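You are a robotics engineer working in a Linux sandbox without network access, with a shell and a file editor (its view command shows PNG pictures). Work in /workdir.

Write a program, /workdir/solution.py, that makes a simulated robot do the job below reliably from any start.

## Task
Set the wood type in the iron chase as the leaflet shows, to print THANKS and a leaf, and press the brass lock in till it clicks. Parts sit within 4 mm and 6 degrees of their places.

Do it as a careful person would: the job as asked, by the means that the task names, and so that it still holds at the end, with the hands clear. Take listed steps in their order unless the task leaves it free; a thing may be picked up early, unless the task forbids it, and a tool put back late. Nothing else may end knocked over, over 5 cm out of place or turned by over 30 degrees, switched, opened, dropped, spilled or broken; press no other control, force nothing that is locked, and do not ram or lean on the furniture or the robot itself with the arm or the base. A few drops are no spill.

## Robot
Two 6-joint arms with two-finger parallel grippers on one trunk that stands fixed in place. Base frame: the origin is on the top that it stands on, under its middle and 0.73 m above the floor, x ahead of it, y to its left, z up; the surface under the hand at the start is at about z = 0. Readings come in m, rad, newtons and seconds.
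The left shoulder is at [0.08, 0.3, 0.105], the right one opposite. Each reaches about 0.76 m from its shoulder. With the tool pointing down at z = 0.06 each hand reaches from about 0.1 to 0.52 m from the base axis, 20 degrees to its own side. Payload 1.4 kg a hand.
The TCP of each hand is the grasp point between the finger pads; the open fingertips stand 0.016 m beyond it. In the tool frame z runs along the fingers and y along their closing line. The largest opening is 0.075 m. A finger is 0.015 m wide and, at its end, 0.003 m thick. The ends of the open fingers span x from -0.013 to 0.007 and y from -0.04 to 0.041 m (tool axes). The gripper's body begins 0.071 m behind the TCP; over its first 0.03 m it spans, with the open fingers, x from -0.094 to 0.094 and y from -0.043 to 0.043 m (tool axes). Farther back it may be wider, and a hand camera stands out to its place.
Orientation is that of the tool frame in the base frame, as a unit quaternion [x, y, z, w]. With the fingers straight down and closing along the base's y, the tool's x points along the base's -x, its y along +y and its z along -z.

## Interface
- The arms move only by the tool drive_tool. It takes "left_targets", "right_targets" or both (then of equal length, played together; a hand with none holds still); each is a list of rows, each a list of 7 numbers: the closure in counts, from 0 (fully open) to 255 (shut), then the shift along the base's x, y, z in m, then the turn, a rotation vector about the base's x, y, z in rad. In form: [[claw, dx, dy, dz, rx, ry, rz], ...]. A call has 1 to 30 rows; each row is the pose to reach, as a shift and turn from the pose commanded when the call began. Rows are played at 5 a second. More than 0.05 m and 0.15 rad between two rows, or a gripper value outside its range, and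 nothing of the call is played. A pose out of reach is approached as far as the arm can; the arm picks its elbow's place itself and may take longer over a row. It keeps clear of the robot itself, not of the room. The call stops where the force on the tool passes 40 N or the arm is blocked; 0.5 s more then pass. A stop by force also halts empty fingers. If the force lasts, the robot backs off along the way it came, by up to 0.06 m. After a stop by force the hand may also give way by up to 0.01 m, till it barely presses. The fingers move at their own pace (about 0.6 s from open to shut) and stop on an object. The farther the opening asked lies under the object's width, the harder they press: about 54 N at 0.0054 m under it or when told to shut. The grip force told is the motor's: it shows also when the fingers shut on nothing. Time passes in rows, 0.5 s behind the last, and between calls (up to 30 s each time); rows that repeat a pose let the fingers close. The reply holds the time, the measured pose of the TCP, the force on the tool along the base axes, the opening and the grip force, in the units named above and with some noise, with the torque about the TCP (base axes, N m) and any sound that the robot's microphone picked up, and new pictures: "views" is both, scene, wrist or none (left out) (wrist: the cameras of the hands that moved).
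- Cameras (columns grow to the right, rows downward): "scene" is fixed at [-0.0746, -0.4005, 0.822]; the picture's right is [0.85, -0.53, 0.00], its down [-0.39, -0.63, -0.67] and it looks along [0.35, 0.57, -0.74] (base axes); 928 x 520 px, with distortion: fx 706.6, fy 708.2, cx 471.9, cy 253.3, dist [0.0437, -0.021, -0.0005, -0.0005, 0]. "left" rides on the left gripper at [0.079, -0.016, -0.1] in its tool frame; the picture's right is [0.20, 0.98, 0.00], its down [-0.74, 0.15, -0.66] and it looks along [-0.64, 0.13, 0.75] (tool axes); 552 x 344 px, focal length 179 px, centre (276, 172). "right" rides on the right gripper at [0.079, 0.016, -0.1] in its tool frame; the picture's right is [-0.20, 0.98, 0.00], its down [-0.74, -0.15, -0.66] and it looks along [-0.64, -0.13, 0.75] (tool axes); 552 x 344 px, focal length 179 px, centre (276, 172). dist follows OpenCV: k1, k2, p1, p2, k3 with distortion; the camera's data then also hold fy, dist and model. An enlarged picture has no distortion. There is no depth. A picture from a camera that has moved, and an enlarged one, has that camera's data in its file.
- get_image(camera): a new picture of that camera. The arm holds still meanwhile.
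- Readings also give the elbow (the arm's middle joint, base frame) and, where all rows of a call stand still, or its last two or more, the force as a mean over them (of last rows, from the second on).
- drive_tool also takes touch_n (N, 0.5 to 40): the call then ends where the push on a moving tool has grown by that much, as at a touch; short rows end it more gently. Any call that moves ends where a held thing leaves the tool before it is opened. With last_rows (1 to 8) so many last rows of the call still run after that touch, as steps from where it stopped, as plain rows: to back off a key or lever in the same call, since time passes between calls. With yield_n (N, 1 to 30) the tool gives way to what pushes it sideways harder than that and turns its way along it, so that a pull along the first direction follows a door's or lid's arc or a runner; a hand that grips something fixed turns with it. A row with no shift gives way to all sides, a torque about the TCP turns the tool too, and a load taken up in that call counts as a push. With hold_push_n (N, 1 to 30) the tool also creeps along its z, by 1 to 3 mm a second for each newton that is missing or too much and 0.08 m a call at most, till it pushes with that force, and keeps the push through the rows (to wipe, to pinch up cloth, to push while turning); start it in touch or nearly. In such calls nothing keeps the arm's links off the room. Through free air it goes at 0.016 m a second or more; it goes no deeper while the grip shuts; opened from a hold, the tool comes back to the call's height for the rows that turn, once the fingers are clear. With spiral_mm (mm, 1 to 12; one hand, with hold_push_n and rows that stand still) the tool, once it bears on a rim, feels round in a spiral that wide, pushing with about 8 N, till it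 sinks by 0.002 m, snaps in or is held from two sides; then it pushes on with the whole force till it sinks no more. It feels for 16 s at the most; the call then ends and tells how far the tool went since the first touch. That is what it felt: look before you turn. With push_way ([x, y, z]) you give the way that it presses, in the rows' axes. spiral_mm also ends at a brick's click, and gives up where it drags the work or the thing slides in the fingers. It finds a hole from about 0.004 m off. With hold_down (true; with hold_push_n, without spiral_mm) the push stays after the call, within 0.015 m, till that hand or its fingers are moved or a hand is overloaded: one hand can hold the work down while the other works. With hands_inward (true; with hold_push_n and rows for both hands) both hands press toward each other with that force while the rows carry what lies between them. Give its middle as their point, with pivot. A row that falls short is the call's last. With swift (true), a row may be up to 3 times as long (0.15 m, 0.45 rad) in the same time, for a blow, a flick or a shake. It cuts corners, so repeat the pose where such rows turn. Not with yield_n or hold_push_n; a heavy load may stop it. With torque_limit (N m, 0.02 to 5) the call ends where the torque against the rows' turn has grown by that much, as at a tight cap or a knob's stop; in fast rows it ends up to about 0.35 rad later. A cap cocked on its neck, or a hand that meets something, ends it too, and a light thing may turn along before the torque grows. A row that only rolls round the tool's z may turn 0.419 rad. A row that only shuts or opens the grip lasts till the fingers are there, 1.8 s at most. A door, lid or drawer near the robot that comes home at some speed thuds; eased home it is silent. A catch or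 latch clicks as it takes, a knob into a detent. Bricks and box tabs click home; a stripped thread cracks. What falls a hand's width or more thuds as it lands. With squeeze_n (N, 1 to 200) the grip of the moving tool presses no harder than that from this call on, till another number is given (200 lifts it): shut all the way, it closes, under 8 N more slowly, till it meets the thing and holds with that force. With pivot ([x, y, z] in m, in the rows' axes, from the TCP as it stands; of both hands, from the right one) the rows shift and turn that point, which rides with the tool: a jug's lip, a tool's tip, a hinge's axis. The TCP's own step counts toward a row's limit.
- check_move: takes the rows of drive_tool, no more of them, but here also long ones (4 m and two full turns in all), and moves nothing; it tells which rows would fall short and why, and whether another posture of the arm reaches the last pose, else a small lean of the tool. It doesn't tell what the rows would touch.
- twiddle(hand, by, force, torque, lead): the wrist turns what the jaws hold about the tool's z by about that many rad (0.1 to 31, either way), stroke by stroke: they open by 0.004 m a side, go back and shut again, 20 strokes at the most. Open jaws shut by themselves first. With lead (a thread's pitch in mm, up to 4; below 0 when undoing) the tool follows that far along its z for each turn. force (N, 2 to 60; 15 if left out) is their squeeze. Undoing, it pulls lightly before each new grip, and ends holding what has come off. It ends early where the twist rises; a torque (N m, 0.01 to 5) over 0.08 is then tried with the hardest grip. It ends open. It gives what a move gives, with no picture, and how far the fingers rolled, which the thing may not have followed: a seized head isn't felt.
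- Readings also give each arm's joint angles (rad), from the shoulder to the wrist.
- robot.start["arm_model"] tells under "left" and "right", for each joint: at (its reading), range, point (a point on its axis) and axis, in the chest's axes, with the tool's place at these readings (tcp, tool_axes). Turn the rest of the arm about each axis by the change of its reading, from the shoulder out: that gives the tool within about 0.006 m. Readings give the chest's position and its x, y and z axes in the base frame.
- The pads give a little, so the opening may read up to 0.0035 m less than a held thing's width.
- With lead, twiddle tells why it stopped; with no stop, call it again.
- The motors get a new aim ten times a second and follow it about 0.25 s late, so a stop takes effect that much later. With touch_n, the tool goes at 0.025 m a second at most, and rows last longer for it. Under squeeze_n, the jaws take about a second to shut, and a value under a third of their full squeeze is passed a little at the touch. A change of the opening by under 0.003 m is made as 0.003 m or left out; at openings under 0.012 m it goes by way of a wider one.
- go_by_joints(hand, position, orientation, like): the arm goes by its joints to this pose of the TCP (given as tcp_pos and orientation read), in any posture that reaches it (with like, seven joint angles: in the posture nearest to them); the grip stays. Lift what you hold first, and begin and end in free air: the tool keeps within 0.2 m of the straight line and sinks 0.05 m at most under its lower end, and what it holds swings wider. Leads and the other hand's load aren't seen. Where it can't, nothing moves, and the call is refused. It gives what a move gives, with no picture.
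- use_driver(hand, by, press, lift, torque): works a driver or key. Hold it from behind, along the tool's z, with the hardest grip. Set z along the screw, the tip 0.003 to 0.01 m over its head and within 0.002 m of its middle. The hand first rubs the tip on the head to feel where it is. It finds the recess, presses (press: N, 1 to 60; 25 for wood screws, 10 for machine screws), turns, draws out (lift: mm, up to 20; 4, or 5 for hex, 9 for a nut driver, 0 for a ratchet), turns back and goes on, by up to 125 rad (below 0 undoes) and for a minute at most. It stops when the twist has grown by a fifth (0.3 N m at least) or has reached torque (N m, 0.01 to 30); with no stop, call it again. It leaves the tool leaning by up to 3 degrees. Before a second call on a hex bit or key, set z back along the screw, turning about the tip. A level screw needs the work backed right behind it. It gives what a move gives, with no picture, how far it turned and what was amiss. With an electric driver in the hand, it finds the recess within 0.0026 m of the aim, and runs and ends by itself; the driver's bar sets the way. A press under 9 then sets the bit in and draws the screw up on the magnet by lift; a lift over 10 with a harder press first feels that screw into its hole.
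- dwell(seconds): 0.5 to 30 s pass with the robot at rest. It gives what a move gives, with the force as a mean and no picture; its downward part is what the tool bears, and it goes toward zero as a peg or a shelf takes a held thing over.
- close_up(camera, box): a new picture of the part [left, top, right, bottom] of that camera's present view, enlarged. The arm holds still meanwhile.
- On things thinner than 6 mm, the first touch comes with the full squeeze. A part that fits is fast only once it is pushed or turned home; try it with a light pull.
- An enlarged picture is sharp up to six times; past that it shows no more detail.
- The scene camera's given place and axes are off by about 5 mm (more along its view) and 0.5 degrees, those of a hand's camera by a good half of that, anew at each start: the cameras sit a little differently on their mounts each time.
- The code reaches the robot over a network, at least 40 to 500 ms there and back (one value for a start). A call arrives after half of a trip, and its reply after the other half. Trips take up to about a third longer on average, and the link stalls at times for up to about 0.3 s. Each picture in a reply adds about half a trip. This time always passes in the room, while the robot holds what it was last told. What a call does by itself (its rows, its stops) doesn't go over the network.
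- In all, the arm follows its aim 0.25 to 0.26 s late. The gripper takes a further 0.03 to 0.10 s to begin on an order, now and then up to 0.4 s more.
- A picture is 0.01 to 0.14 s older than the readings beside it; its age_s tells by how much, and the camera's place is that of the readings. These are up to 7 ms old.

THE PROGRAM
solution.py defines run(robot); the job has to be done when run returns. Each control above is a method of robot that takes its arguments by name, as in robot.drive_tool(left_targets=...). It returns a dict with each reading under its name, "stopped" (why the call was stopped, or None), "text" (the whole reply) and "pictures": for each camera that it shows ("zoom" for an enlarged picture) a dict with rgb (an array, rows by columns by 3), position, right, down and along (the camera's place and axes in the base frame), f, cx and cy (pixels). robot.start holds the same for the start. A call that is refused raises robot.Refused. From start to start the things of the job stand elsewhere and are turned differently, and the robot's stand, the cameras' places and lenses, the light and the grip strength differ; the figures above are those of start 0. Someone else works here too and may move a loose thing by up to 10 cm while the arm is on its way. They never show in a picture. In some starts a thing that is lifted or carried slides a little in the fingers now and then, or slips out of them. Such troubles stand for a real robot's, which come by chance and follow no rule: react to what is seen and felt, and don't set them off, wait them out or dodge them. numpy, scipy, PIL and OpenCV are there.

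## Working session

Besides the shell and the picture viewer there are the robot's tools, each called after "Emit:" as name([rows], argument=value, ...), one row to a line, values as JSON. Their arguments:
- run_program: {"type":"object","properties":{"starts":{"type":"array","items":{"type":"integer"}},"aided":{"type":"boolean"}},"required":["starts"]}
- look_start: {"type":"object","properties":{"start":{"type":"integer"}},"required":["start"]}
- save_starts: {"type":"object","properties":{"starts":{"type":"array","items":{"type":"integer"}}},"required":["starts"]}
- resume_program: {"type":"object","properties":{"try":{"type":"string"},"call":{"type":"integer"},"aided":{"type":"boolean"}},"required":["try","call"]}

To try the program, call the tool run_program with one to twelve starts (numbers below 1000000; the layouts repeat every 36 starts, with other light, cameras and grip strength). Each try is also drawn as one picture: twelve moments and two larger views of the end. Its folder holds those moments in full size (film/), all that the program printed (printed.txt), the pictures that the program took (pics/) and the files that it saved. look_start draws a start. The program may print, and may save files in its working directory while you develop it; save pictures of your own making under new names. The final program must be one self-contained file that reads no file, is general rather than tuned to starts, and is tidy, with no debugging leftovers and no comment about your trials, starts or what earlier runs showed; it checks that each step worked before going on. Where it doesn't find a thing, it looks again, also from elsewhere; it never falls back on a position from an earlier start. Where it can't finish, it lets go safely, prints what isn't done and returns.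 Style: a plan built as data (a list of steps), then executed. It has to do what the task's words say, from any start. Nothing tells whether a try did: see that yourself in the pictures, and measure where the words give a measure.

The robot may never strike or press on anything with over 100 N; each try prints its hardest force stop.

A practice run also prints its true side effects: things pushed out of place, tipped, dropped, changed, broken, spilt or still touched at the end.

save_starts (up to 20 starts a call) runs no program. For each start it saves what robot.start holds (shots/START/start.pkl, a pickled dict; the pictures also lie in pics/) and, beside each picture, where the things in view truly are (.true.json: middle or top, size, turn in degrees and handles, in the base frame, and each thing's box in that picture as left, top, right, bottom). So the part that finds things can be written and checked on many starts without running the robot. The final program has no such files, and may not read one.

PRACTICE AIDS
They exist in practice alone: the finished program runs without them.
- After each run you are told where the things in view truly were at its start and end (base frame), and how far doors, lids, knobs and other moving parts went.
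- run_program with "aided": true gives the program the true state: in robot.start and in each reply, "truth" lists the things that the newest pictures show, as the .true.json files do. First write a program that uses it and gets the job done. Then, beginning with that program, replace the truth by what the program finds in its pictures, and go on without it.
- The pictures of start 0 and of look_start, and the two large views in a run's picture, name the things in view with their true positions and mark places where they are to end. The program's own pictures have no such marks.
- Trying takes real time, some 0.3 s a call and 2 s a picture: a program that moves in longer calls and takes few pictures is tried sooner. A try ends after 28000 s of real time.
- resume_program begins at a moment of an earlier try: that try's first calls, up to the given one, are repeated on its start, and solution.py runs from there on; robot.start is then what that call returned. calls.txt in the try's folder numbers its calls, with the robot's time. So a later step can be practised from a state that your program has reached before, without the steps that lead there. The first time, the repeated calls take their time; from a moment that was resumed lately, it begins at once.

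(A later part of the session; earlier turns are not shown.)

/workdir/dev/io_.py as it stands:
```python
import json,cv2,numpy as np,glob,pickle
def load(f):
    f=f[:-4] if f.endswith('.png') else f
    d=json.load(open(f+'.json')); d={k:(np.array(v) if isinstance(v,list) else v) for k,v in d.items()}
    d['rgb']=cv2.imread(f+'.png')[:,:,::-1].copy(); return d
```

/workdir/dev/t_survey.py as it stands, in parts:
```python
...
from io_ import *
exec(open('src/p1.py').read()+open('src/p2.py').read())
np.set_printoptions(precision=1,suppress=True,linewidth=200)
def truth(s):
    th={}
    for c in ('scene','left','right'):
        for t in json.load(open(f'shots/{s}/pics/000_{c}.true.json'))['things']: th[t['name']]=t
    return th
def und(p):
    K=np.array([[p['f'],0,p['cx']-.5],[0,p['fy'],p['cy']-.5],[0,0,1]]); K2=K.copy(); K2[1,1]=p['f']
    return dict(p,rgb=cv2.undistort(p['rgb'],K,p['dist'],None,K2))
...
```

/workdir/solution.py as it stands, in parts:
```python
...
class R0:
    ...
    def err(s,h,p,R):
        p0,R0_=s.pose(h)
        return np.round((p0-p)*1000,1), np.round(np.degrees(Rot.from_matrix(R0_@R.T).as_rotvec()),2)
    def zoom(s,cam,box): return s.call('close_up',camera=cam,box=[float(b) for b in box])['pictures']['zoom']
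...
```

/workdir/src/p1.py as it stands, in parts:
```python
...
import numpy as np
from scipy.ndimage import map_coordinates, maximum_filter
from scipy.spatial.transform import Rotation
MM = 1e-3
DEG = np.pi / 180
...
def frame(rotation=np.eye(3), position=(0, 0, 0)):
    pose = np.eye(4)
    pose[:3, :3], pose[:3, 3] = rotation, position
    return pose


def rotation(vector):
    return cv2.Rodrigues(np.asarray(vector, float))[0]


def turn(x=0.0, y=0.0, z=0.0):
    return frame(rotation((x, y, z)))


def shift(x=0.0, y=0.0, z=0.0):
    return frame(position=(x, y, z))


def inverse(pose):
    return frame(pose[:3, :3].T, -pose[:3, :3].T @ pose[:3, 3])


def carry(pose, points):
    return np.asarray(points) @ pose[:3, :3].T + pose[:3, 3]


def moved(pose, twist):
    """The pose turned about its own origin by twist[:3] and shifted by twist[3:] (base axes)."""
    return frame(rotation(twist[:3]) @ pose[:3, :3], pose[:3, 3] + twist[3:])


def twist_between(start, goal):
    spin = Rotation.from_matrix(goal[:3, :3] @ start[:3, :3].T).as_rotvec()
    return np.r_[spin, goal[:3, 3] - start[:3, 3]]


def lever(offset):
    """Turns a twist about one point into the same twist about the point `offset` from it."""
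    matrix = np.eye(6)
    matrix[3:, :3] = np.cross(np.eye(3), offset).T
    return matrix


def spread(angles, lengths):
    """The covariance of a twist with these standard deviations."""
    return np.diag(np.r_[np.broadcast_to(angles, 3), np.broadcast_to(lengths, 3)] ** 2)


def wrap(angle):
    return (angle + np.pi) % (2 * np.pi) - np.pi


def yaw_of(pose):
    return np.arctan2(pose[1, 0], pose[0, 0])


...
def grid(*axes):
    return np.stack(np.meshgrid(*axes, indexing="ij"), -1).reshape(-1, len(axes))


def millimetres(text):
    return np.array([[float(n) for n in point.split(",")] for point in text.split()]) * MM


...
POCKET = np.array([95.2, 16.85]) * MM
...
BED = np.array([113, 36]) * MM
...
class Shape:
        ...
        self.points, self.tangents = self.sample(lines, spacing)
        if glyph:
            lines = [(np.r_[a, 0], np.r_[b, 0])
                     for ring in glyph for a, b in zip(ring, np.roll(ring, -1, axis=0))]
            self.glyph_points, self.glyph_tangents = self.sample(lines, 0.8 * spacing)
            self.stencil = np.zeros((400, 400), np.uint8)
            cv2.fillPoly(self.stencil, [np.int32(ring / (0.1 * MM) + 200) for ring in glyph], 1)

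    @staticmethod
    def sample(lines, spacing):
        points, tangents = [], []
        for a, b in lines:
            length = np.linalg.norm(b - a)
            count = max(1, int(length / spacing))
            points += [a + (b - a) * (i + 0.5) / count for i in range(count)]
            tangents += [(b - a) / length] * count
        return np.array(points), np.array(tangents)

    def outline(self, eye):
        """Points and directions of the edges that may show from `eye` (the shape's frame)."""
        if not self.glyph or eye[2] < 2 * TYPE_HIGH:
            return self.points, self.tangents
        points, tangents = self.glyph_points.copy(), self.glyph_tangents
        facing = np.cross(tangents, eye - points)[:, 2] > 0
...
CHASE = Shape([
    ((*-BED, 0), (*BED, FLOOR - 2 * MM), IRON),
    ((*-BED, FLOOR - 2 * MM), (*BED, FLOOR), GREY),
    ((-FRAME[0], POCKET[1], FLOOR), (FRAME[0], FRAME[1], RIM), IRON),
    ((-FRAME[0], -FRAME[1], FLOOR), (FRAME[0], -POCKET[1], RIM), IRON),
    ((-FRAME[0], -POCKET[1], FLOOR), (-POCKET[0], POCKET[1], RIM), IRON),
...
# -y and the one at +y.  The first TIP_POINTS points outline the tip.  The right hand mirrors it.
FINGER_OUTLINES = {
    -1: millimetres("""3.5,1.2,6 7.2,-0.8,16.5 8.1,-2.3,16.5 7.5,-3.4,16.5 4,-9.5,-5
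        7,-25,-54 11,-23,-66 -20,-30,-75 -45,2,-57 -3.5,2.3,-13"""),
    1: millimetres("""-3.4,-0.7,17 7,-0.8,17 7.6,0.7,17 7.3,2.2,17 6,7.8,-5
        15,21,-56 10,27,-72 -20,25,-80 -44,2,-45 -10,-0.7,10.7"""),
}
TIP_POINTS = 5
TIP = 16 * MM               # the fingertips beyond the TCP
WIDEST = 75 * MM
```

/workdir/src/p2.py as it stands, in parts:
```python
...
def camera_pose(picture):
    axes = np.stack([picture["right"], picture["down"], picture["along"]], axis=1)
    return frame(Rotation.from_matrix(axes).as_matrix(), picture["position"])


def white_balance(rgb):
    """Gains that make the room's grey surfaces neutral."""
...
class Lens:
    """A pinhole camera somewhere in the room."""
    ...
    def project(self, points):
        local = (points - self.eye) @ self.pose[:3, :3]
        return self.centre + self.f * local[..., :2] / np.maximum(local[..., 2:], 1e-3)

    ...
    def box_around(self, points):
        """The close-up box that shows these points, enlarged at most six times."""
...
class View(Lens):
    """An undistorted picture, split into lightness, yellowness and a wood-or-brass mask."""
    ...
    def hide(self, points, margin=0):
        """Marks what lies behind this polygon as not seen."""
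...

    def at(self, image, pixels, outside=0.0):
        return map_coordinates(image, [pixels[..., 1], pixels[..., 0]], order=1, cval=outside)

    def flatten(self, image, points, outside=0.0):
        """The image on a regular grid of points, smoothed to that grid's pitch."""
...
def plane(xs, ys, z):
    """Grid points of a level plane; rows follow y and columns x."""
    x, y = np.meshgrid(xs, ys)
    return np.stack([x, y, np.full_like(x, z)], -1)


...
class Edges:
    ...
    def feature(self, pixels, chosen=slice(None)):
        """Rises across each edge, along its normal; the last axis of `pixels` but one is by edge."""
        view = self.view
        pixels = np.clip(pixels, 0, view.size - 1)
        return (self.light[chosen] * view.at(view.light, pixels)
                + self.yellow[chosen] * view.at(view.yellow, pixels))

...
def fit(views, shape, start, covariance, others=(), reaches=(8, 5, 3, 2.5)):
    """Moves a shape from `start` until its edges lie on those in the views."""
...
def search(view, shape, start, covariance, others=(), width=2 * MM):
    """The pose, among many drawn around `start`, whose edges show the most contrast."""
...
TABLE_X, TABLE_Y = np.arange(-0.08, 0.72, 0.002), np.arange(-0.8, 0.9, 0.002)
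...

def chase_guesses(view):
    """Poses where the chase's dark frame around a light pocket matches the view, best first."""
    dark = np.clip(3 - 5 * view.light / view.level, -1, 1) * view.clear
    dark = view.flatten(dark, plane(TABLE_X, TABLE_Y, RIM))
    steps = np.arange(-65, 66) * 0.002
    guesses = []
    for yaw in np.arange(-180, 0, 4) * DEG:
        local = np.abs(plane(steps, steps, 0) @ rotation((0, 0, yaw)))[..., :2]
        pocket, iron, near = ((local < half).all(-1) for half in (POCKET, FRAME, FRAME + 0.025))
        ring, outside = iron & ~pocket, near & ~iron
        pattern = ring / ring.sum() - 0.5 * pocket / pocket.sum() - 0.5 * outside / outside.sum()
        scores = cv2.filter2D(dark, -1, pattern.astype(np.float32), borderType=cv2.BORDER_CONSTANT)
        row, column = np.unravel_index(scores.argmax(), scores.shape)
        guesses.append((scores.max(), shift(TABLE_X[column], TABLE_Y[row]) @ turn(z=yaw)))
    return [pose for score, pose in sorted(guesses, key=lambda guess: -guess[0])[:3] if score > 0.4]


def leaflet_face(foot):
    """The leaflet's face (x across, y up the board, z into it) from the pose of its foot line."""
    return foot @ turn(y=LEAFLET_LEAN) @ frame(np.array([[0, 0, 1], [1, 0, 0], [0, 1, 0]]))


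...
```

```bash
cd /workdir; python3 - <<'EOF'
s=open('src/p2.py').read()
s=s.replace('''    def at(self, image, pixels, outside=0.0):
        return map_coordinates(image, [pixels[..., 1], pixels[..., 0]], order=1, cval=outside)
''','''    @staticmethod
    def at(image, pixels):
        if pixels.size == 0:
            return np.zeros(pixels.shape[:-1], np.float32)
        table = np.float32(pixels).reshape(-1, pixels.shape[-2], 2)
        values = cv2.remap(image, table, None, cv2.INTER_LINEAR, borderMode=cv2.BORDER_REPLICATE)
        return values.reshape(pixels.shape[:-1])
''')
s=s.replace('''        pixels = np.clip(pixels, 0, view.size - 1)
        return (self.light''','''        return (self.light''')
a=s.index('def chase_guesses'); b=s.index('def leaflet_face')
s=s[:a]+'''def find_chase(view, tilt):
    """The chase anywhere in a view whose own tilt is uncertain by `tilt`, or None."""
    dark = np.clip(3 - 4.5 * view.light / view.level, -1, 1) * view.clear
    dark = view.flatten(dark, plane(TABLE_X[::2], TABLE_Y[::2], 15 * MM))
    steps, yaws = np.arange(-36, 37) * 0.004, np.arange(-180, 0, 5) * DEG
    scores = []
    for yaw in yaws:
        local = np.abs(plane(steps, steps, 0) @ rotation((0, 0, yaw)))[..., :2]
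        pocket, iron, near = ((local < half).all(-1) for half in (POCKET, BED, BED + 0.03))
        ring, outside = iron & ~pocket, near & ~iron
        pattern = np.float32(ring / ring.sum() - outside / outside.sum())
        scores.append(cv2.filter2D(dark, -1, pattern, borderType=cv2.BORDER_CONSTANT))
    top = np.max(scores, axis=0)
    rows, columns = np.nonzero((top == maximum_filter(top, 15)) & (top > 0.45))
    fits = []
    for i in np.argsort(-top[rows, columns])[:6]:
        row, column = rows[i], columns[i]
        yaw = yaws[np.argmax([score[row, column] for score in scores])]
        start = shift(TABLE_X[2 * column], TABLE_Y[2 * row]) @ turn(z=yaw)
        swing = lever(start[:3, 3] - view.eye)
        covariance = (swing @ spread((tilt, tilt, 1e-4), 1e-4) @ swing.T
                      + spread((0.2 * DEG, 0.2 * DEG, 3 * DEG), (7 * MM, 7 * MM, 4 * MM)))
        covariance[3:5, :] *= 0.5
        covariance[:, 3:5] *= 0.5
        covariance[3:5, 3:5] += np.eye(2) * (6 * MM) ** 2
        pose = search(view, CHASE, start, covariance, width=3 * MM)
        fits.append(fit([view], CHASE, pose, 4 * covariance, reaches=(5, 4, 3, 2.5)))
    fits = [found for found in fits if found.support > 0.55 and found.count > 150]
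    return max(fits, key=lambda found: found.support, default=None)


def find_wall(view, chase, side):
    """How far from the chase's middle, along its x toward `side`, the table meets a wall."""
    distances = np.arange(0.13, 0.6, 0.002)
    points = carry(chase, plane(side * distances, np.arange(-0.3, 0.3, 0.004), 0))
    light = np.log(view.flatten(view.light, points, np.nan) + 1)
    light[view.flatten(view.clear, points) < 0.5] = np.nan
    dip = (light[:, :-24] + light[:, 24:]) / 2 - light[:, 12:-12]
    seen = np.isfinite(dip).sum(0) > 50
    if not seen.any():
        return None
    depth = np.nanmedian(dip[:, seen], axis=0)
    return distances[12:-12][seen][depth.argmax()], depth.max()


'''+s[b:]
s+='''

def finger_outline(mirror, side, opening):
    """A finger's outline in the tool frame; `mirror` is 1 for the left hand, -1 for the right."""
    return (FINGER_OUTLINES[side] + [0, side * opening / 2, 0]) * [1, mirror, 1]


def camera_offset(view, mirror, opening):
    """How far a hand's camera sits from its given place, from a view (posed in the tool frame)
    of the fingertips; None if they don't stand out."""
    tips, seen = [], []
    shifts = grid(*[np.arange(-0.05, 0.05, 0.0007)] * 2) * view.f
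    for side in (-1, 1):
        outline = finger_outline(mirror, side, opening)
        pixels = view.project(outline)
        marks, normals = [], []
        for a, b in zip(pixels[:TIP_POINTS - 1], pixels[1:TIP_POINTS]):
            count = int(np.clip(np.linalg.norm(b - a) / view.f * 400, 3, 20))
            marks += list(np.linspace(a, b, count + 2)[1:-1])
            normals += [(b - a)[::-1] * [1, -1] / np.linalg.norm(b - a)] * count
        marks, normals = np.array(marks), np.array(normals)
        normals *= np.sign(((marks - pixels[[0, TIP_POINTS - 1]].mean(0)) * normals).sum())
        shifted = marks + shifts[:, None]
        outer, inner = (view.at(view.light, shifted + gap * normals) for gap in (1.5, -1.5))
        scores = np.tanh(2 * (outer - inner) / (outer + inner + 1)).mean(1)
        if scores.max() < 0.25:
            return None
        tips.append(outline[2])
        seen.append(pixels[2] + shifts[scores.argmax()])
    rays = view.rays(np.array(seen))
    rays /= np.linalg.norm(rays, axis=1, keepdims=True)
    across = np.eye(3) - rays[:, :, None] * rays[:, None, :]
    eye = np.linalg.solve(across.sum(0), np.einsum("nij,nj->i", across, tips))
    return eye - view.eye
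'''
open('src/p2.py','w').write(s)
s=open('src/p1.py').read().replace('map_coordinates, ',''); open('src/p1.py','w').write(s)
EOF
cat > dev/t2.py <<'EOF'
from t_survey import *
O=[]
for s in range(20):
    st=pickle.load(open(f'shots/{s}/start.pkl','rb')); p=und(st['pictures']['scene']); th=truth(s)
    v=View(p,camera_pose(p),white_balance(p['rgb'])); t0=time.time(); f=find_chase(v,.6*DEG); t=th.get('iron chase'); o=f'{s} {time.time()-t0:.1f}s '
    if f:
        o+=f" chase {(f.pose[:3,3]-t['centre']+[0,0,.012])*1000 if t else f.pose[:2,3]*100} {yaw_of(f.pose)/DEG:.1f} sup {f.support:.2f}"
        o+=f" wall {np.round(find_wall(v,f.pose,-1),3).tolist()} {np.round(find_wall(v,f.pose,1) or 0,3).tolist()}"
    for h,m in(('left',1),('right',-1)):
        p=st['pictures'][h]; tool=frame(Rotation.from_quat(st[h+'_orientation']).as_matrix(),st[h+'_tcp_pos']); mount=inverse(tool)@camera_pose(p)
        v=View(p,mount,white_balance(p['rgb'])); d=camera_offset(v,m,.075); o+=f' {h[0]} {None if d is None else d*1000}'
        if d is not None: O.append((d+mount[:3,3])*[1,m,1]*1000)
    print(o)
O=np.array(O); print(np.median(O,0),O.mean(0),O.std(0))
EOF
python3 dev/t2.py
```

```text
0 0.7s  chase [  5.2   8.3 -12.3] -89.7 sup 1.00 wall [0.354, 0.174] [0.404, 0.236] l [ 0.3 -0.7  0.9] r [ 6.   2.9 -3.6]
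1 0.7s  chase [  4.2   6.4 -15.7] -89.7 sup 1.00 wall [0.352, 0.18] [0.394, 0.221] l [-1.3 -4.8  7.5] r [-1.6 -1.3  5.1]
2 0.7s  chase [ 0.5 23.9 -5.3] -89.8 sup 0.99 wall [0.358, 0.12] [0.516, 0.382] l [ 1.3 -2.8 -0.7] r [-5.3 -3.6  4.7]
3 0.7s  l [ 2.8 -1.4  2.2] r [-2.5  1.5  1.9]
4 0.7s  chase [-0.6 12.   3.5] -88.8 sup 0.99 wall [0.356, 0.142] [0.488, 0.235] l [ 2.2 -5.8 -4. ] r [-3.8 -0.5  1.9]
5 0.7s  chase [  7.3  -1.8 -16.2] -89.8 sup 0.99 wall [0.354, 0.17] [0.416, 0.533] l [ 2.6 -2.4  5.9] r [ 2.6  2.5 -0.7]
6 0.7s  chase [ 9.3 -4.9 -4.6] -89.9 sup 1.00 wall [0.356, 0.155] [0.466, 0.299] l [-0.  -2.1  9.6] r [5.9 1.2 3. ]
7 0.7s  chase [-1.8 11.  -2.2] -89.6 sup 1.00 wall [0.354, 0.168] [0.482, 0.341] l [ 6.9 -0.5 -0.9] r [2.5 3.9 4.1]
8 0.7s  chase [12.  -2.4 -7.3] -89.7 sup 1.00 wall [0.354, 0.175] [0.352, 0.2] l [ 3.3 -2.2  0.5] r [-0.  -1.6 -0.1]
9 0.7s  chase [ -8.2   2.9 -14.9] -89.1 sup 1.00 wall [0.356, 0.136] [0.434, 0.285] l [-5.2 -0.5  6.5] r [5.8 2.8 1.8]
10 0.7s  chase [29.  50.5] -90.6 sup 1.00 wall [0.358, 0.517] [0.484, 0.048] l [-3.9 -3.7  4.6] r [ 1.5 -1.8  4.8]
11 0.7s  chase [7.7 8.  1.1] -89.4 sup 0.99 wall [0.352, 0.163] [0.432, 0.134] l [ 3.6 -3.   0. ] r [ 1.1 -0.5  4.7]
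12 0.7s  chase [  6.4   1.3 -10. ] -89.8 sup 0.70 wall [0.356, 0.454] [0.48, 0.043] l [-2.2  0.6  5.6] r [-6.   1.1 10.9]
13 0.7s  chase [  0.7   8.3 -10.8] -89.4 sup 0.99 wall [0.354, 0.155] [0.574, 0.451] l [ 6.5 -2.2  1.9] r None
14 0.7s  chase [  1.9   4.6 -15.6] -89.5 sup 0.99 wall [0.356, 0.161] [0.482, 0.348] l [-0.7 -0.1  1.6] r [ 1.1 -1.  -1.4]
15 0.7s  chase [ 6.7  8.7 -0.4] -89.6 sup 0.99 wall [0.354, 0.144] [0.48, 0.27] l [ 0.9 -1.3  2.7] r [ 1.6  0.3 -1. ]
16 0.7s  chase [10.   8.4 -9. ] -90.2 sup 0.95 wall [0.35, 0.133] [0.492, 0.208] l [-2.3  1.1  3. ] r [ 0.3 -0.8  2.2]
17 0.6s  chase [ 9.4 10.1 -5. ] -90.0 sup 1.00 wall [0.35, 0.197] [0.416, 0.199] l [-0.2  1.2  3.6] r [-0.9  2.1  3.6]
18 0.7s  chase [13.2  7.  -9.3] -90.3 sup 0.97 wall [0.358, 0.123] [0.48, 0.354] l [-2.6 -2.7  5.7] r [-2.3  1.   5.2]
19 0.7s  chase [ 1.5  2.6 -6.6] -89.6 sup 1.00 wall [0.354, 0.094] [0.454, 0.254] l [-2.7 -2.6  5. ] r [-3.1 -0.7  5.6]
[ 79.2 -17.5 -96.9] [ 79.2 -17.5 -96.9] [3.1 2.  3.2]
```

```bash
cd /workdir
python3 - <<'EOF'
s=open('/workdir/src/p1.py').read()
a=s.index('FINGER_OUTLINES = {'); b=s.index('TIP_POINTS = 5')
s=s[:a]+'''FINGER_OUTLINES = {
    -1: millimetres("""3.3,2.1,3 7,0.1,13.5 7.9,-1.4,13.5 7.3,-2.5,13.5 3.8,-8.6,-8
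        7,-25,-54 11,-23,-66 -20,-30,-75 -45,2,-57 -3.7,3.2,-16"""),
    1: millimetres("""-3.6,0.2,14 6.8,0.1,14 7.4,1.6,14 7.1,3.1,14 5.8,8.7,-8
        15,21,-56 10,27,-72 -20,25,-80 -44,2,-45 -10.2,0.2,7.7"""),
}
'''+s[b:]
s+='''
# Balls (x, y, z, radius; tool frame) that cover the left hand and its shut +y finger.
HAND_BALLS = millimetres("""85,-17,-107,18 55,-11,-112,10 20,-5,-115,12 -44,0,-120,32 -44,0,-160,32
    -80,0,-100,18 -15,33,-82,15 -15,-33,-82,15 -78,33,-82,16 -78,-33,-82,16""")
FINGER_BALLS = millimetres("""4,1,12,4 -2,1,12,4 3,3,3,6 -6,3,2,6 1,6,-10,9 -12,6,-12,9
    0,10,-32,13 -24,10,-38,13 2,14,-58,14 -38,16,-62,16 -68,14,-66,14""")
'''
open('/workdir/src/p1.py','w').write(s)
EOF
cat > src/p3.py <<'EOF'


# ---------------------------------------------------------------------------------------------
# The arms
# ---------------------------------------------------------------------------------------------

DOWN = turn(y=np.pi)        # fingers straight down, the camera on the robot's side
JOINTS = [0, 1, 3, 4, 5, 6]


class Trouble(Exception):
    """A step did not work; the message tells what was seen or felt."""


def heading(tool):
    """Splits a tool's orientation into its turn about the vertical and its lean (a rotation vector)."""
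    axis = np.cross((0, 0, -1), tool[:3, 2])
    lean = axis * np.arccos(np.clip(-tool[2, 2], -1, 1)) / max(np.linalg.norm(axis), 1e-9)
    return yaw_of(turn(*-lean) @ tool @ inverse(DOWN)), lean


def tool_pose(position, yaw, lean=(0, 0, 0)):
    return shift(*position) @ turn(*lean) @ turn(z=yaw) @ DOWN


class Arm:
    """The kinematics of one arm."""

    def __init__(self, model, chest):
        self.zero = np.array(model["at"])[JOINTS]
        self.limits = np.array(model["range"])[JOINTS]
        self.points = np.array(model["point"])[JOINTS] + chest
        self.axes = np.array(model["axis"])[JOINTS]
        self.axes /= np.linalg.norm(self.axes, axis=1, keepdims=True)
        axes = Rotation.from_matrix(np.array(model["tool_axes"]).T).as_matrix()
        self.tool = frame(axes, np.array(model["tcp"]) + chest)
        self.wrist = carry(inverse(self.tool), self.points[-1])
        self.base = self.points[0] * [1, 1, 0]

    def forward(self, angles):
        """The tool's pose, its Jacobian and the joints' places."""
        spin, origin, points, axes = np.eye(3), np.zeros(3), np.empty((6, 3)), np.empty((6, 3))
        for i, angle in enumerate(angles - self.zero):
            points[i], axes[i] = spin @ self.points[i] + origin, spin @ self.axes[i]
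            spin = spin @ rotation(self.axes[i] * angle)
            origin = points[i] - spin @ self.points[i]
        tool = frame(spin, origin) @ self.tool
        return tool, np.vstack([axes.T, np.cross(axes, tool[:3, 3] - points).T]), points

    def bearing(self, point):
        return np.arctan2(point[1] - self.base[1], point[0] - self.base[0])

    def solve(self, tool):
        """Joint angles (elbow up, limits not applied) for a tool pose, or None."""
        bearing = self.bearing(carry(tool, self.wrist))
        roll = wrap(heading(tool)[0] - bearing)
        angles = np.array([bearing * self.axes[0, 2], 0.3, 1.7, 1.1, np.pi / 2, roll * self.axes[5, 2]])
        for _ in range(25):
            pose, jacobian, _ = self.forward(angles)
            error = twist_between(pose, tool)
            if np.abs(error).max() < 2e-5:
                return angles
            step = np.linalg.solve(jacobian.T @ jacobian + 1e-6 * np.eye(6), jacobian.T @ error)
            angles = angles + step * min(1, 0.5 / np.abs(step).max())
        return None


class Hand:
    """One arm with its gripper and camera, and a running estimate of how its readings err.

    The error has three shares, kept in a Kalman filter: offsets of the six joints, a shift of the
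    arm's foot, and a twist of the tool that fades and is renewed as the arm moves.
    """

    PLAY = spread(0.6 * DEG, 2 * MM)

    def __init__(self, robot, side):
        start = robot.start
        self.robot, self.side, self.mirror = robot, side, 1 if side == "left" else -1
        self.arm = Arm(start["arm_model"][side], np.array(start["chest position"]))
        self.claw, self.sounds = 0, ""
        self.read(start)
        picture = start["pictures"][side]
        self.gains = white_balance(picture["rgb"])
        self.given_mount = inverse(self.reading) @ camera_pose(picture)
        self.mount, self.calibrated = self.given_mount, False
        self.lens = Lens(picture, self.mount)
        self.error = np.zeros(14)
        self.doubt = np.diag(np.r_[np.array([1, 1.5, 1.5, 2.5, 2.5, 2]) * DEG, [10 * MM] * 2,
                                   np.sqrt(np.diag(self.PLAY))] ** 2)

    # -- where the hand is --

    def read(self, reply):
        value = lambda name: reply[f"{self.side}_{name}"]
        self.reading = frame(Rotation.from_quat(value("orientation")).as_matrix(), value("tcp_pos"))
        self.angles = np.array(value("joint angles"))[JOINTS]
        self.opening = value("opening")
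        self.force = np.array(reply.get(f"{self.side}_mean force", value("force")))

    def extra(self):
        return self.error[8:] + np.r_[0, 0, 0, self.error[6:8], 0]

    @property
    def pose(self):
        """The best estimate of the tool's true pose."""
        told, true = (self.arm.forward(self.angles + offset)[0] for offset in (0, self.error[:6]))
        return moved(self.reading, twist_between(told, true) + self.extra())

    def angles_for(self, pose):
        """The joint readings at which the tool would truly have this pose, or None."""
        angles = self.arm.solve(moved(pose, -self.extra()))
        return None if angles is None else angles - self.error[:6]

    def leeway(self, pose):
        """How far the nearest joint is from its limit at a pose; negative if it is out of reach."""
        angles = self.angles_for(pose)
        if angles is None:
            return -1.0
        room = np.minimum(angles - self.arm.limits[:, 0], self.arm.limits[:, 1] - angles)
        return min(room.min(), 0.5 * (angles[2] - 0.45))

    def sensitivity(self, point):
        """How the error's shares move a point that rides with the tool."""
        jacobian = self.arm.forward(self.angles)[1]
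        return lever(point - self.reading[:3, 3]) @ np.c_[jacobian, np.eye(6)[:, 3:5], np.eye(6)]

    def uncertainty(self, point):
        rows = self.sensitivity(point)
        return rows @ self.doubt @ rows.T

    def learn(self, found, truth, known=(0, 1, 2, 3, 4, 5)):
        """Takes in that a thing fitted as `found` is at `truth` (in the `known` components of the
        twist), and returns the fitted pose as it follows from that."""
        known, in_tool = list(known), inverse(self.pose) @ found.pose
        noise = 4 * np.linalg.inv(found.information + np.linalg.inv(spread(0.3, 0.1)))
        noise = (noise + spread(0.05 * DEG, 0.05 * MM))[np.ix_(known, known)]
        for _ in range(2):
            rows = self.sensitivity(found.pose[:3, 3])[known]
            gain = self.doubt @ rows.T @ np.linalg.inv(rows @ self.doubt @ rows.T + noise)
            self.error += gain @ twist_between(self.pose @ in_tool, truth)[known]
        self.doubt -= gain @ rows @ self.doubt
        return self.pose @ in_tool

    def balls(self, pose, opening):
        """Balls (x, y, z, radius) that cover the hand at a pose: the fingers first."""
        finger = FINGER_BALLS + [0, opening / 2, 0, 0]
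        local = np.vstack([finger, finger * [1, -1, 1, 1], HAND_BALLS * [1, self.mirror, 1, 1]])
        return np.c_[carry(pose, local[:, :3]), local[:, 3]]

    # -- moving --

    def drive(self, twists, rest=2, **options):
        """Plays twists from the commanded pose, then rests there for some rows."""
        twists = list(twists) + [twists[-1]] * rest
        rows = [[self.claw, *map(float, twist[3:]), *map(float, twist[:3])] for twist in twists]
        before = self.reading
        reply = self.robot.drive_tool(**{f"{self.side}_targets": rows}, **options)
        self.read(reply)
        self.sounds += " ".join(line for line in reply["text"].splitlines() if "click" in line)
        step = twist_between(before, self.reading)
        travel = np.linalg.norm(step[3:]) + 0.05 * np.linalg.norm(step[:3])
        keep = np.exp(-travel / 0.3)
        fade = np.r_[np.ones(8), np.full(6, keep)]
        self.error *= fade
        self.doubt *= np.outer(fade, fade)
        self.doubt[8:, 8:] += self.PLAY * (1.1 - keep ** 2)
        return reply["stopped"]

    def readings_for(self, poses):
        here = self.arm.forward(self.angles_for(self.pose))[0]
        readings = []
        for pose in poses:
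            angles = self.angles_for(pose)
            if angles is None:
                raise Trouble(f"the {self.side} arm can't reach {np.round(pose[:3, 3], 3)}")
            readings.append(moved(self.reading, twist_between(here, self.arm.forward(angles)[0])))
        return readings

    def follow(self, poses, **options):
        """Moves through true poses, one to a row; returns why it stopped early, if it did."""
        readings, origin = self.readings_for(poses), self.reading
        while readings:
            rows, readings = readings[:18], readings[18:]
            stopped = self.drive([twist_between(origin, row) for row in rows],
                                 rest=0 if readings else options.get("rest", 2),
                                 **{k: v for k, v in options.items() if k != "rest"})
            if stopped:
                return stopped
            origin = rows[-1]
        return None

    def line(self, goal, step=15 * MM, **options):
        """Moves straight to a nearby pose."""
        start = self.pose
        twist = twist_between(start, goal)
        count = int(max(np.linalg.norm(twist[3:]) / step, np.linalg.norm(twist[:3]) / 0.1)) + 1
        return self.follow([moved(start, twist * (i + 1) / count) for i in range(count)], **options)

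    def grip(self, opening, **options):
        self.claw = int(round(255 * (1 - opening / WIDEST)))
        self.drive([np.zeros(6)], rest=3, **options)

    # -- looking --

    def snap(self, points):
        """A close-up of these points of the tool frame (the whole field for None)."""
        box = [0, 0, *map(int, self.lens.size)] if points is None else self.lens.box_around(points)
        picture = self.robot.close_up(camera=self.side, box=box)["pictures"]["zoom"]
        self.reading = camera_pose(picture) @ inverse(self.given_mount)
        return picture

    def look(self, points=None):
        """A view of these points of the room, with the hand's own fingers masked."""
        picture = self.snap(None if points is None else carry(inverse(self.pose), points))
        tool = self.pose
        view = View(picture, tool @ self.mount, self.gains)
        margin = view.f * (0.012 if self.calibrated else 0.05)
        for side in (-1, 1):
            view.hide(carry(tool, finger_outline(self.mirror, side, self.opening)), margin)
        view.hide(carry(tool, millimetres("-30,-70,-62 -30,70,-62 -30,70,-200 -30,-70,-200")), margin)
        return view

    def calibrate(self):
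        """Finds the camera's true place on the hand from the wide open fingertips."""
        tips = np.vstack([finger_outline(self.mirror, side, 0.095)[:TIP_POINTS] for side in (-1, 1)])
        view = View(self.snap(tips), self.given_mount, self.gains)
        offset = camera_offset(view, self.mirror, WIDEST)
        if offset is not None and np.linalg.norm(offset) < 16 * MM:
            self.mount, self.calibrated = shift(*offset) @ self.given_mount, True
            self.lens.pose = self.mount
        return self.calibrated
EOF
cat > dev/wrap.py <<'EOF'


# ---- dev only ----
import pickle, traceback
np.set_printoptions(precision=2, suppress=True, linewidth=200)
class Logged:
    def __init__(s, robot):
        s.r=robot; s.start=robot.start; s.Refused=robot.Refused; s.log=[('start',{},s.slim(robot.start))]; s.truth={}; s.note(robot.start)
    def note(s,r):
        for t in r.get('truth') or []: s.truth[t['name'].replace('letter ','').replace(' block','').replace('brass ','')]=t
    def slim(s,r):
        d={k:v for k,v in r.items() if k!='pictures'}
        d['pictures']={c:{k:v for k,v in p.items() if k!='rgb'} for c,p in (r.get('pictures') or {}).items()}
        return d
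    def __getattr__(s,name):
        def f(**kw):
            r=getattr(s.r,name)(**kw); s.log.append((name,kw,s.slim(r))); s.note(r); s.last=r
            if r.get('stopped'): dbg('stopped',r['stopped'])
            return r
        return f
DBG=[]; LR=[None]
def dbg(*a):
    DBG.append(f"[{len(LR[0].log)-1}] "+' '.join(str(x) for x in a))
_run=run
def run(robot):
    LR[0]=lr=Logged(robot)
    try: _run(lr)
    except Exception: dbg(traceback.format_exc()); print(traceback.format_exc()[-300:])
    pickle.dump(lr.log,open('log.pkl','wb')); open('dbg.txt','w').write('\n'.join(DBG)+'\n')
EOF
cat > dev/e5.py <<'EOF'
def fmt(t): return f"rot {t[:3]/DEG} pos {t[3:]/MM}"
def run(robot):
    h=Hand(robot,'left'); t=robot.truth['iron chase']; C=shift(*t['centre'][:2])@turn(z=-np.pi/2); cy=C[1,3]; cx=C[0,3]
    def see(tag,wide=False):
        v=h.look(None if wide else carry(h.pose,grid([-.07,.06],[-.04,.04],[h.pose[2,3]-.02])))
        cov=4*h.uncertainty(C[:3,3])+spread(.2*DEG,.5*MM); p0=h.pose
        f=fit([v],CHASE,search(v,CHASE,C,cov/2),cov)
        if f.support>.5: h.learn(f,C)
        dbg(tag,f'sup {f.support:.2f} n {f.count}','innov',fmt(twist_between(p0,h.pose)),'| true-read',fmt(twist_between(h.reading,h.pose)))
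    h.line(tool_pose((cx-.08,.3,.12),0),step=.03); dbg(h.calibrate(),(h.mount-h.given_mount)[:3,3]/MM)
    h.line(tool_pose((cx,cy,.12),-np.pi/2),step=.03); see('first',True); h.grip(.034)
    for y,z,yaw in ((0,.07,-90),(.08,.06,-90),(-.08,.06,-90),(0,.07,0),(0,.07,50),(.08,.06,-90),(.0,.06,-90)):
        g=tool_pose((cx,cy+y,z),yaw*DEG); h.line(g,step=.03); see(f'{y} {z} {yaw}'); dbg('   off',fmt(twist_between(g,h.pose)))
    dbg(h.error[:6]/DEG,h.error[6:8]/MM)
    for ax in (3,4,5):
        p0=h.pose; r0=h.reading; c=0
        for d in (1,1,1,1,-1,-1,-1,-1,-1,-1,1,1):
            tw=np.zeros(6); tw[ax]=d*.7*MM; c+=d*.7; h.drive([tw]); r1=h.reading
            if ax==3: see('s'); DBG.pop()
            dbg(ax,round(c,1),'read',(r1-r0)[:3,3]/MM,'true',(h.pose-p0)[:3,3]/MM,(h.reading-r1)[:3,3]/MM)
EOF
cat src/p1.py src/p2.py src/p3.py dev/e5.py dev/wrap.py > solution.py; cat > dev/t3.py <<'EOF'
from t_survey import *
exec(open('src/p3.py').read())
log=pickle.load(open('runs/006_start18/log.pkl','rb')); st=pickle.load(open('shots/18/start.pkl','rb'))
class Rb: start=st
h=Hand(Rb,'left'); E=[]
for n,kw,r in log[1:]:
    if 'left_tcp_pos' in r: h.read(r); E.append(twist_between(h.arm.forward(h.angles)[0],h.reading)); a=h.arm.solve(h.reading); E[-1]=np.r_[E[-1],np.abs(a-h.angles).max()]
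print(np.abs(E).max(0)*1000)
fs=sorted(glob.glob('runs/006_start18/pics/*zoom.png'))[-3:]; rs=[r for n,kw,r in log if n=='drive_tool'][-3:]; ims=[]
for f,r in zip(fs,rs):
    p=load(f); v=View(p,shift(-.013,-.007,.009)@camera_pose(p),1); h.read(r); im=p['rgb'][:,:,::-1].copy()
    B=h.balls(h.reading,.075); pts=h.arm.forward(h.angles)[2]; B=np.vstack([B,np.c_[pts[3:5],[.04,.04]]])
    for b in B: cv2.circle(im,tuple(np.int32(v.project(b[:3]))),int(b[3]*v.f/np.linalg.norm(b[:3]-v.eye)),(0,255,0))
    ims.append(im[:,150:750])
cv2.imwrite('m.png',np.hstack(ims))
EOF
python3 dev/t3.py
```

```text
[1.4 2.3 2.1 0.3 0.5 0.6 4.1]
```

View /workdir/m.png

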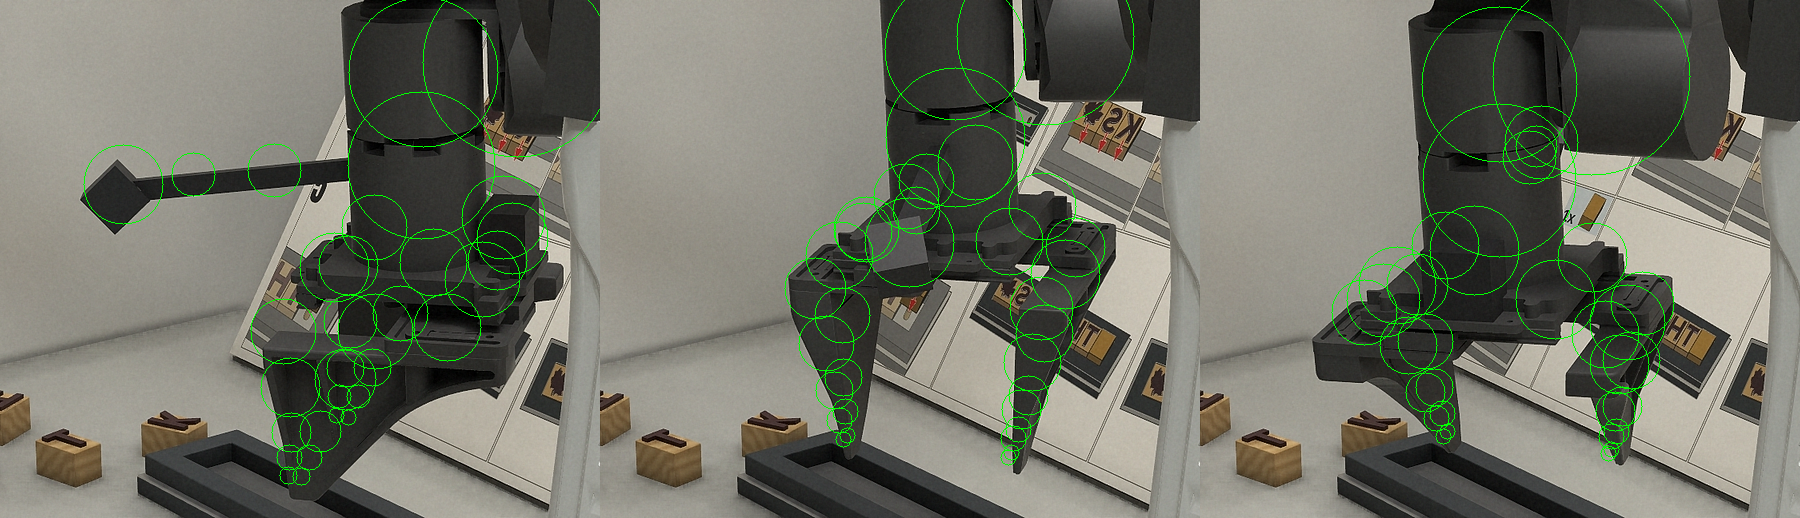

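```bash
cd /workdir && ls -la . src dev runs && wc -l src/*.py dev/*.py
```

```text
.:
total 1576
drwxr-xr-x  8 agent agent    4096 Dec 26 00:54 .
drwxr-xr-x 22 root  root     4096 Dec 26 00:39 ..
drwxr-xr-x  2 agent agent    4096 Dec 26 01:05 dev
-rw-r--r--  1 agent agent     957 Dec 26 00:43 lay.py
-rw-r--r--  1 agent agent 1521117 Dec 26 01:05 m.png
-rw-r--r--  1 agent agent     605 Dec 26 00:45 mont.py
drwxr-xr-x  2 agent agent    4096 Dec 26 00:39 pics
drwxr-xr-x  7 agent agent    4096 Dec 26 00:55 runs
drwxr-xr-x 22 agent agent    4096 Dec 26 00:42 shots
-rw-r--r--  1 agent agent   44091 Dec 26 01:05 solution.py
drwxr-xr-x  2 agent agent    4096 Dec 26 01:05 src
drwxr-xr-x  3 agent agent    4096 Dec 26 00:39 start0

dev:
total 72204
drwxr-xr-x 2 agent agent     4096 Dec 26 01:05 .
drwxr-xr-x 8 agent agent     4096 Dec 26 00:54 ..
-rw-r--r-- 1 agent agent     2395 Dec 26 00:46 base.py
-rw-r--r-- 1 agent agent      523 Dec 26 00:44 e1.py
-rw-r--r-- 1 agent agent     1325 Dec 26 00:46 e2.py
-rw-r--r-- 1 agent agent      896 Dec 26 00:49 e3.py
-rw-r--r-- 1 agent agent      848 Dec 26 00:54 e4.py
-rw-r--r-- 1 agent agent     1424 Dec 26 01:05 e5.py
-rw-r--r-- 1 agent agent     1886 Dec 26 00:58 fing.py
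-rw-r--r-- 1 agent agent   570604 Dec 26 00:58 fing2.pkl
-rw-r--r-- 1 agent agent     1647 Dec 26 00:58 fing2.py
-rw-r--r-- 1 agent agent 25203982 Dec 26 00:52 geo1.pkl
-rw-r--r-- 1 agent agent     6081 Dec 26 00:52 geo1.py
-rw-r--r-- 1 agent agent 48057850 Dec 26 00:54 glyph0.pkl
-rw-r--r-- 1 agent agent     4134 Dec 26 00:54 glyph0.py
-rw-r--r-- 1 agent agent     3173 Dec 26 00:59 glyph1.pkl
-rw-r--r-- 1 agent agent     4454 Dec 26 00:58 glyph1.py
-rw-r--r-- 1 agent agent      260 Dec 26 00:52 io_.py
-rw-r--r-- 1 agent agent     1831 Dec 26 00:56 rect1.py
-rw-r--r-- 1 agent agent     1705 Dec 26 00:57 rect2.py
-rw-r--r-- 1 agent agent     1005 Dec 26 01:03 t2.py
-rw-r--r-- 1 agent agent      963 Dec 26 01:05 t3.py
-rw-r--r-- 1 agent agent     1547 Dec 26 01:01 t_survey.py
-rw-r--r-- 1 agent agent     1229 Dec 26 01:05 wrap.py

runs:
total 28
drwxr-xr-x 7 agent agent 4096 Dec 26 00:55 .
drwxr-xr-x 8 agent agent 4096 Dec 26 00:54 ..
drwxr-xr-x 4 agent agent 4096 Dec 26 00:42 002_start0
drwxr-xr-x 4 agent agent 4096 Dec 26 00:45 003_start0
drwxr-xr-x 4 agent agent 4096 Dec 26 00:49 004_start0
drwxr-xr-x 4 agent agent 4096 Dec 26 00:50 005_start0
drwxr-xr-x 4 agent agent 4096 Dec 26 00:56 006_start18

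src:
total 52
drwxr-xr-x 2 agent agent  4096 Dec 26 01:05 .
drwxr-xr-x 8 agent agent  4096 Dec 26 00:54 ..
-rw-r--r-- 1 agent agent 10773 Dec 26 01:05 p1.py
-rw-r--r-- 1 agent agent 19683 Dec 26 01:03 p2.py
-rw-r--r-- 1 agent agent 10982 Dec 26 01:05 p3.py
  253 src/p1.py
  388 src/p2.py
  232 src/p3.py
   43 dev/base.py
   12 dev/e1.py
   24 dev/e2.py
   14 dev/e3.py
   20 dev/e4.py
   20 dev/e5.py
   31 dev/fing.py
   22 dev/fing2.py
   94 dev/geo1.py
   64 dev/glyph0.py
   59 dev/glyph1.py
    5 dev/io_.py
   28 dev/rect1.py
   23 dev/rect2.py
   14 dev/t2.py
   15 dev/t3.py
   24 dev/t_survey.py
   29 dev/wrap.py
 1414 total
```

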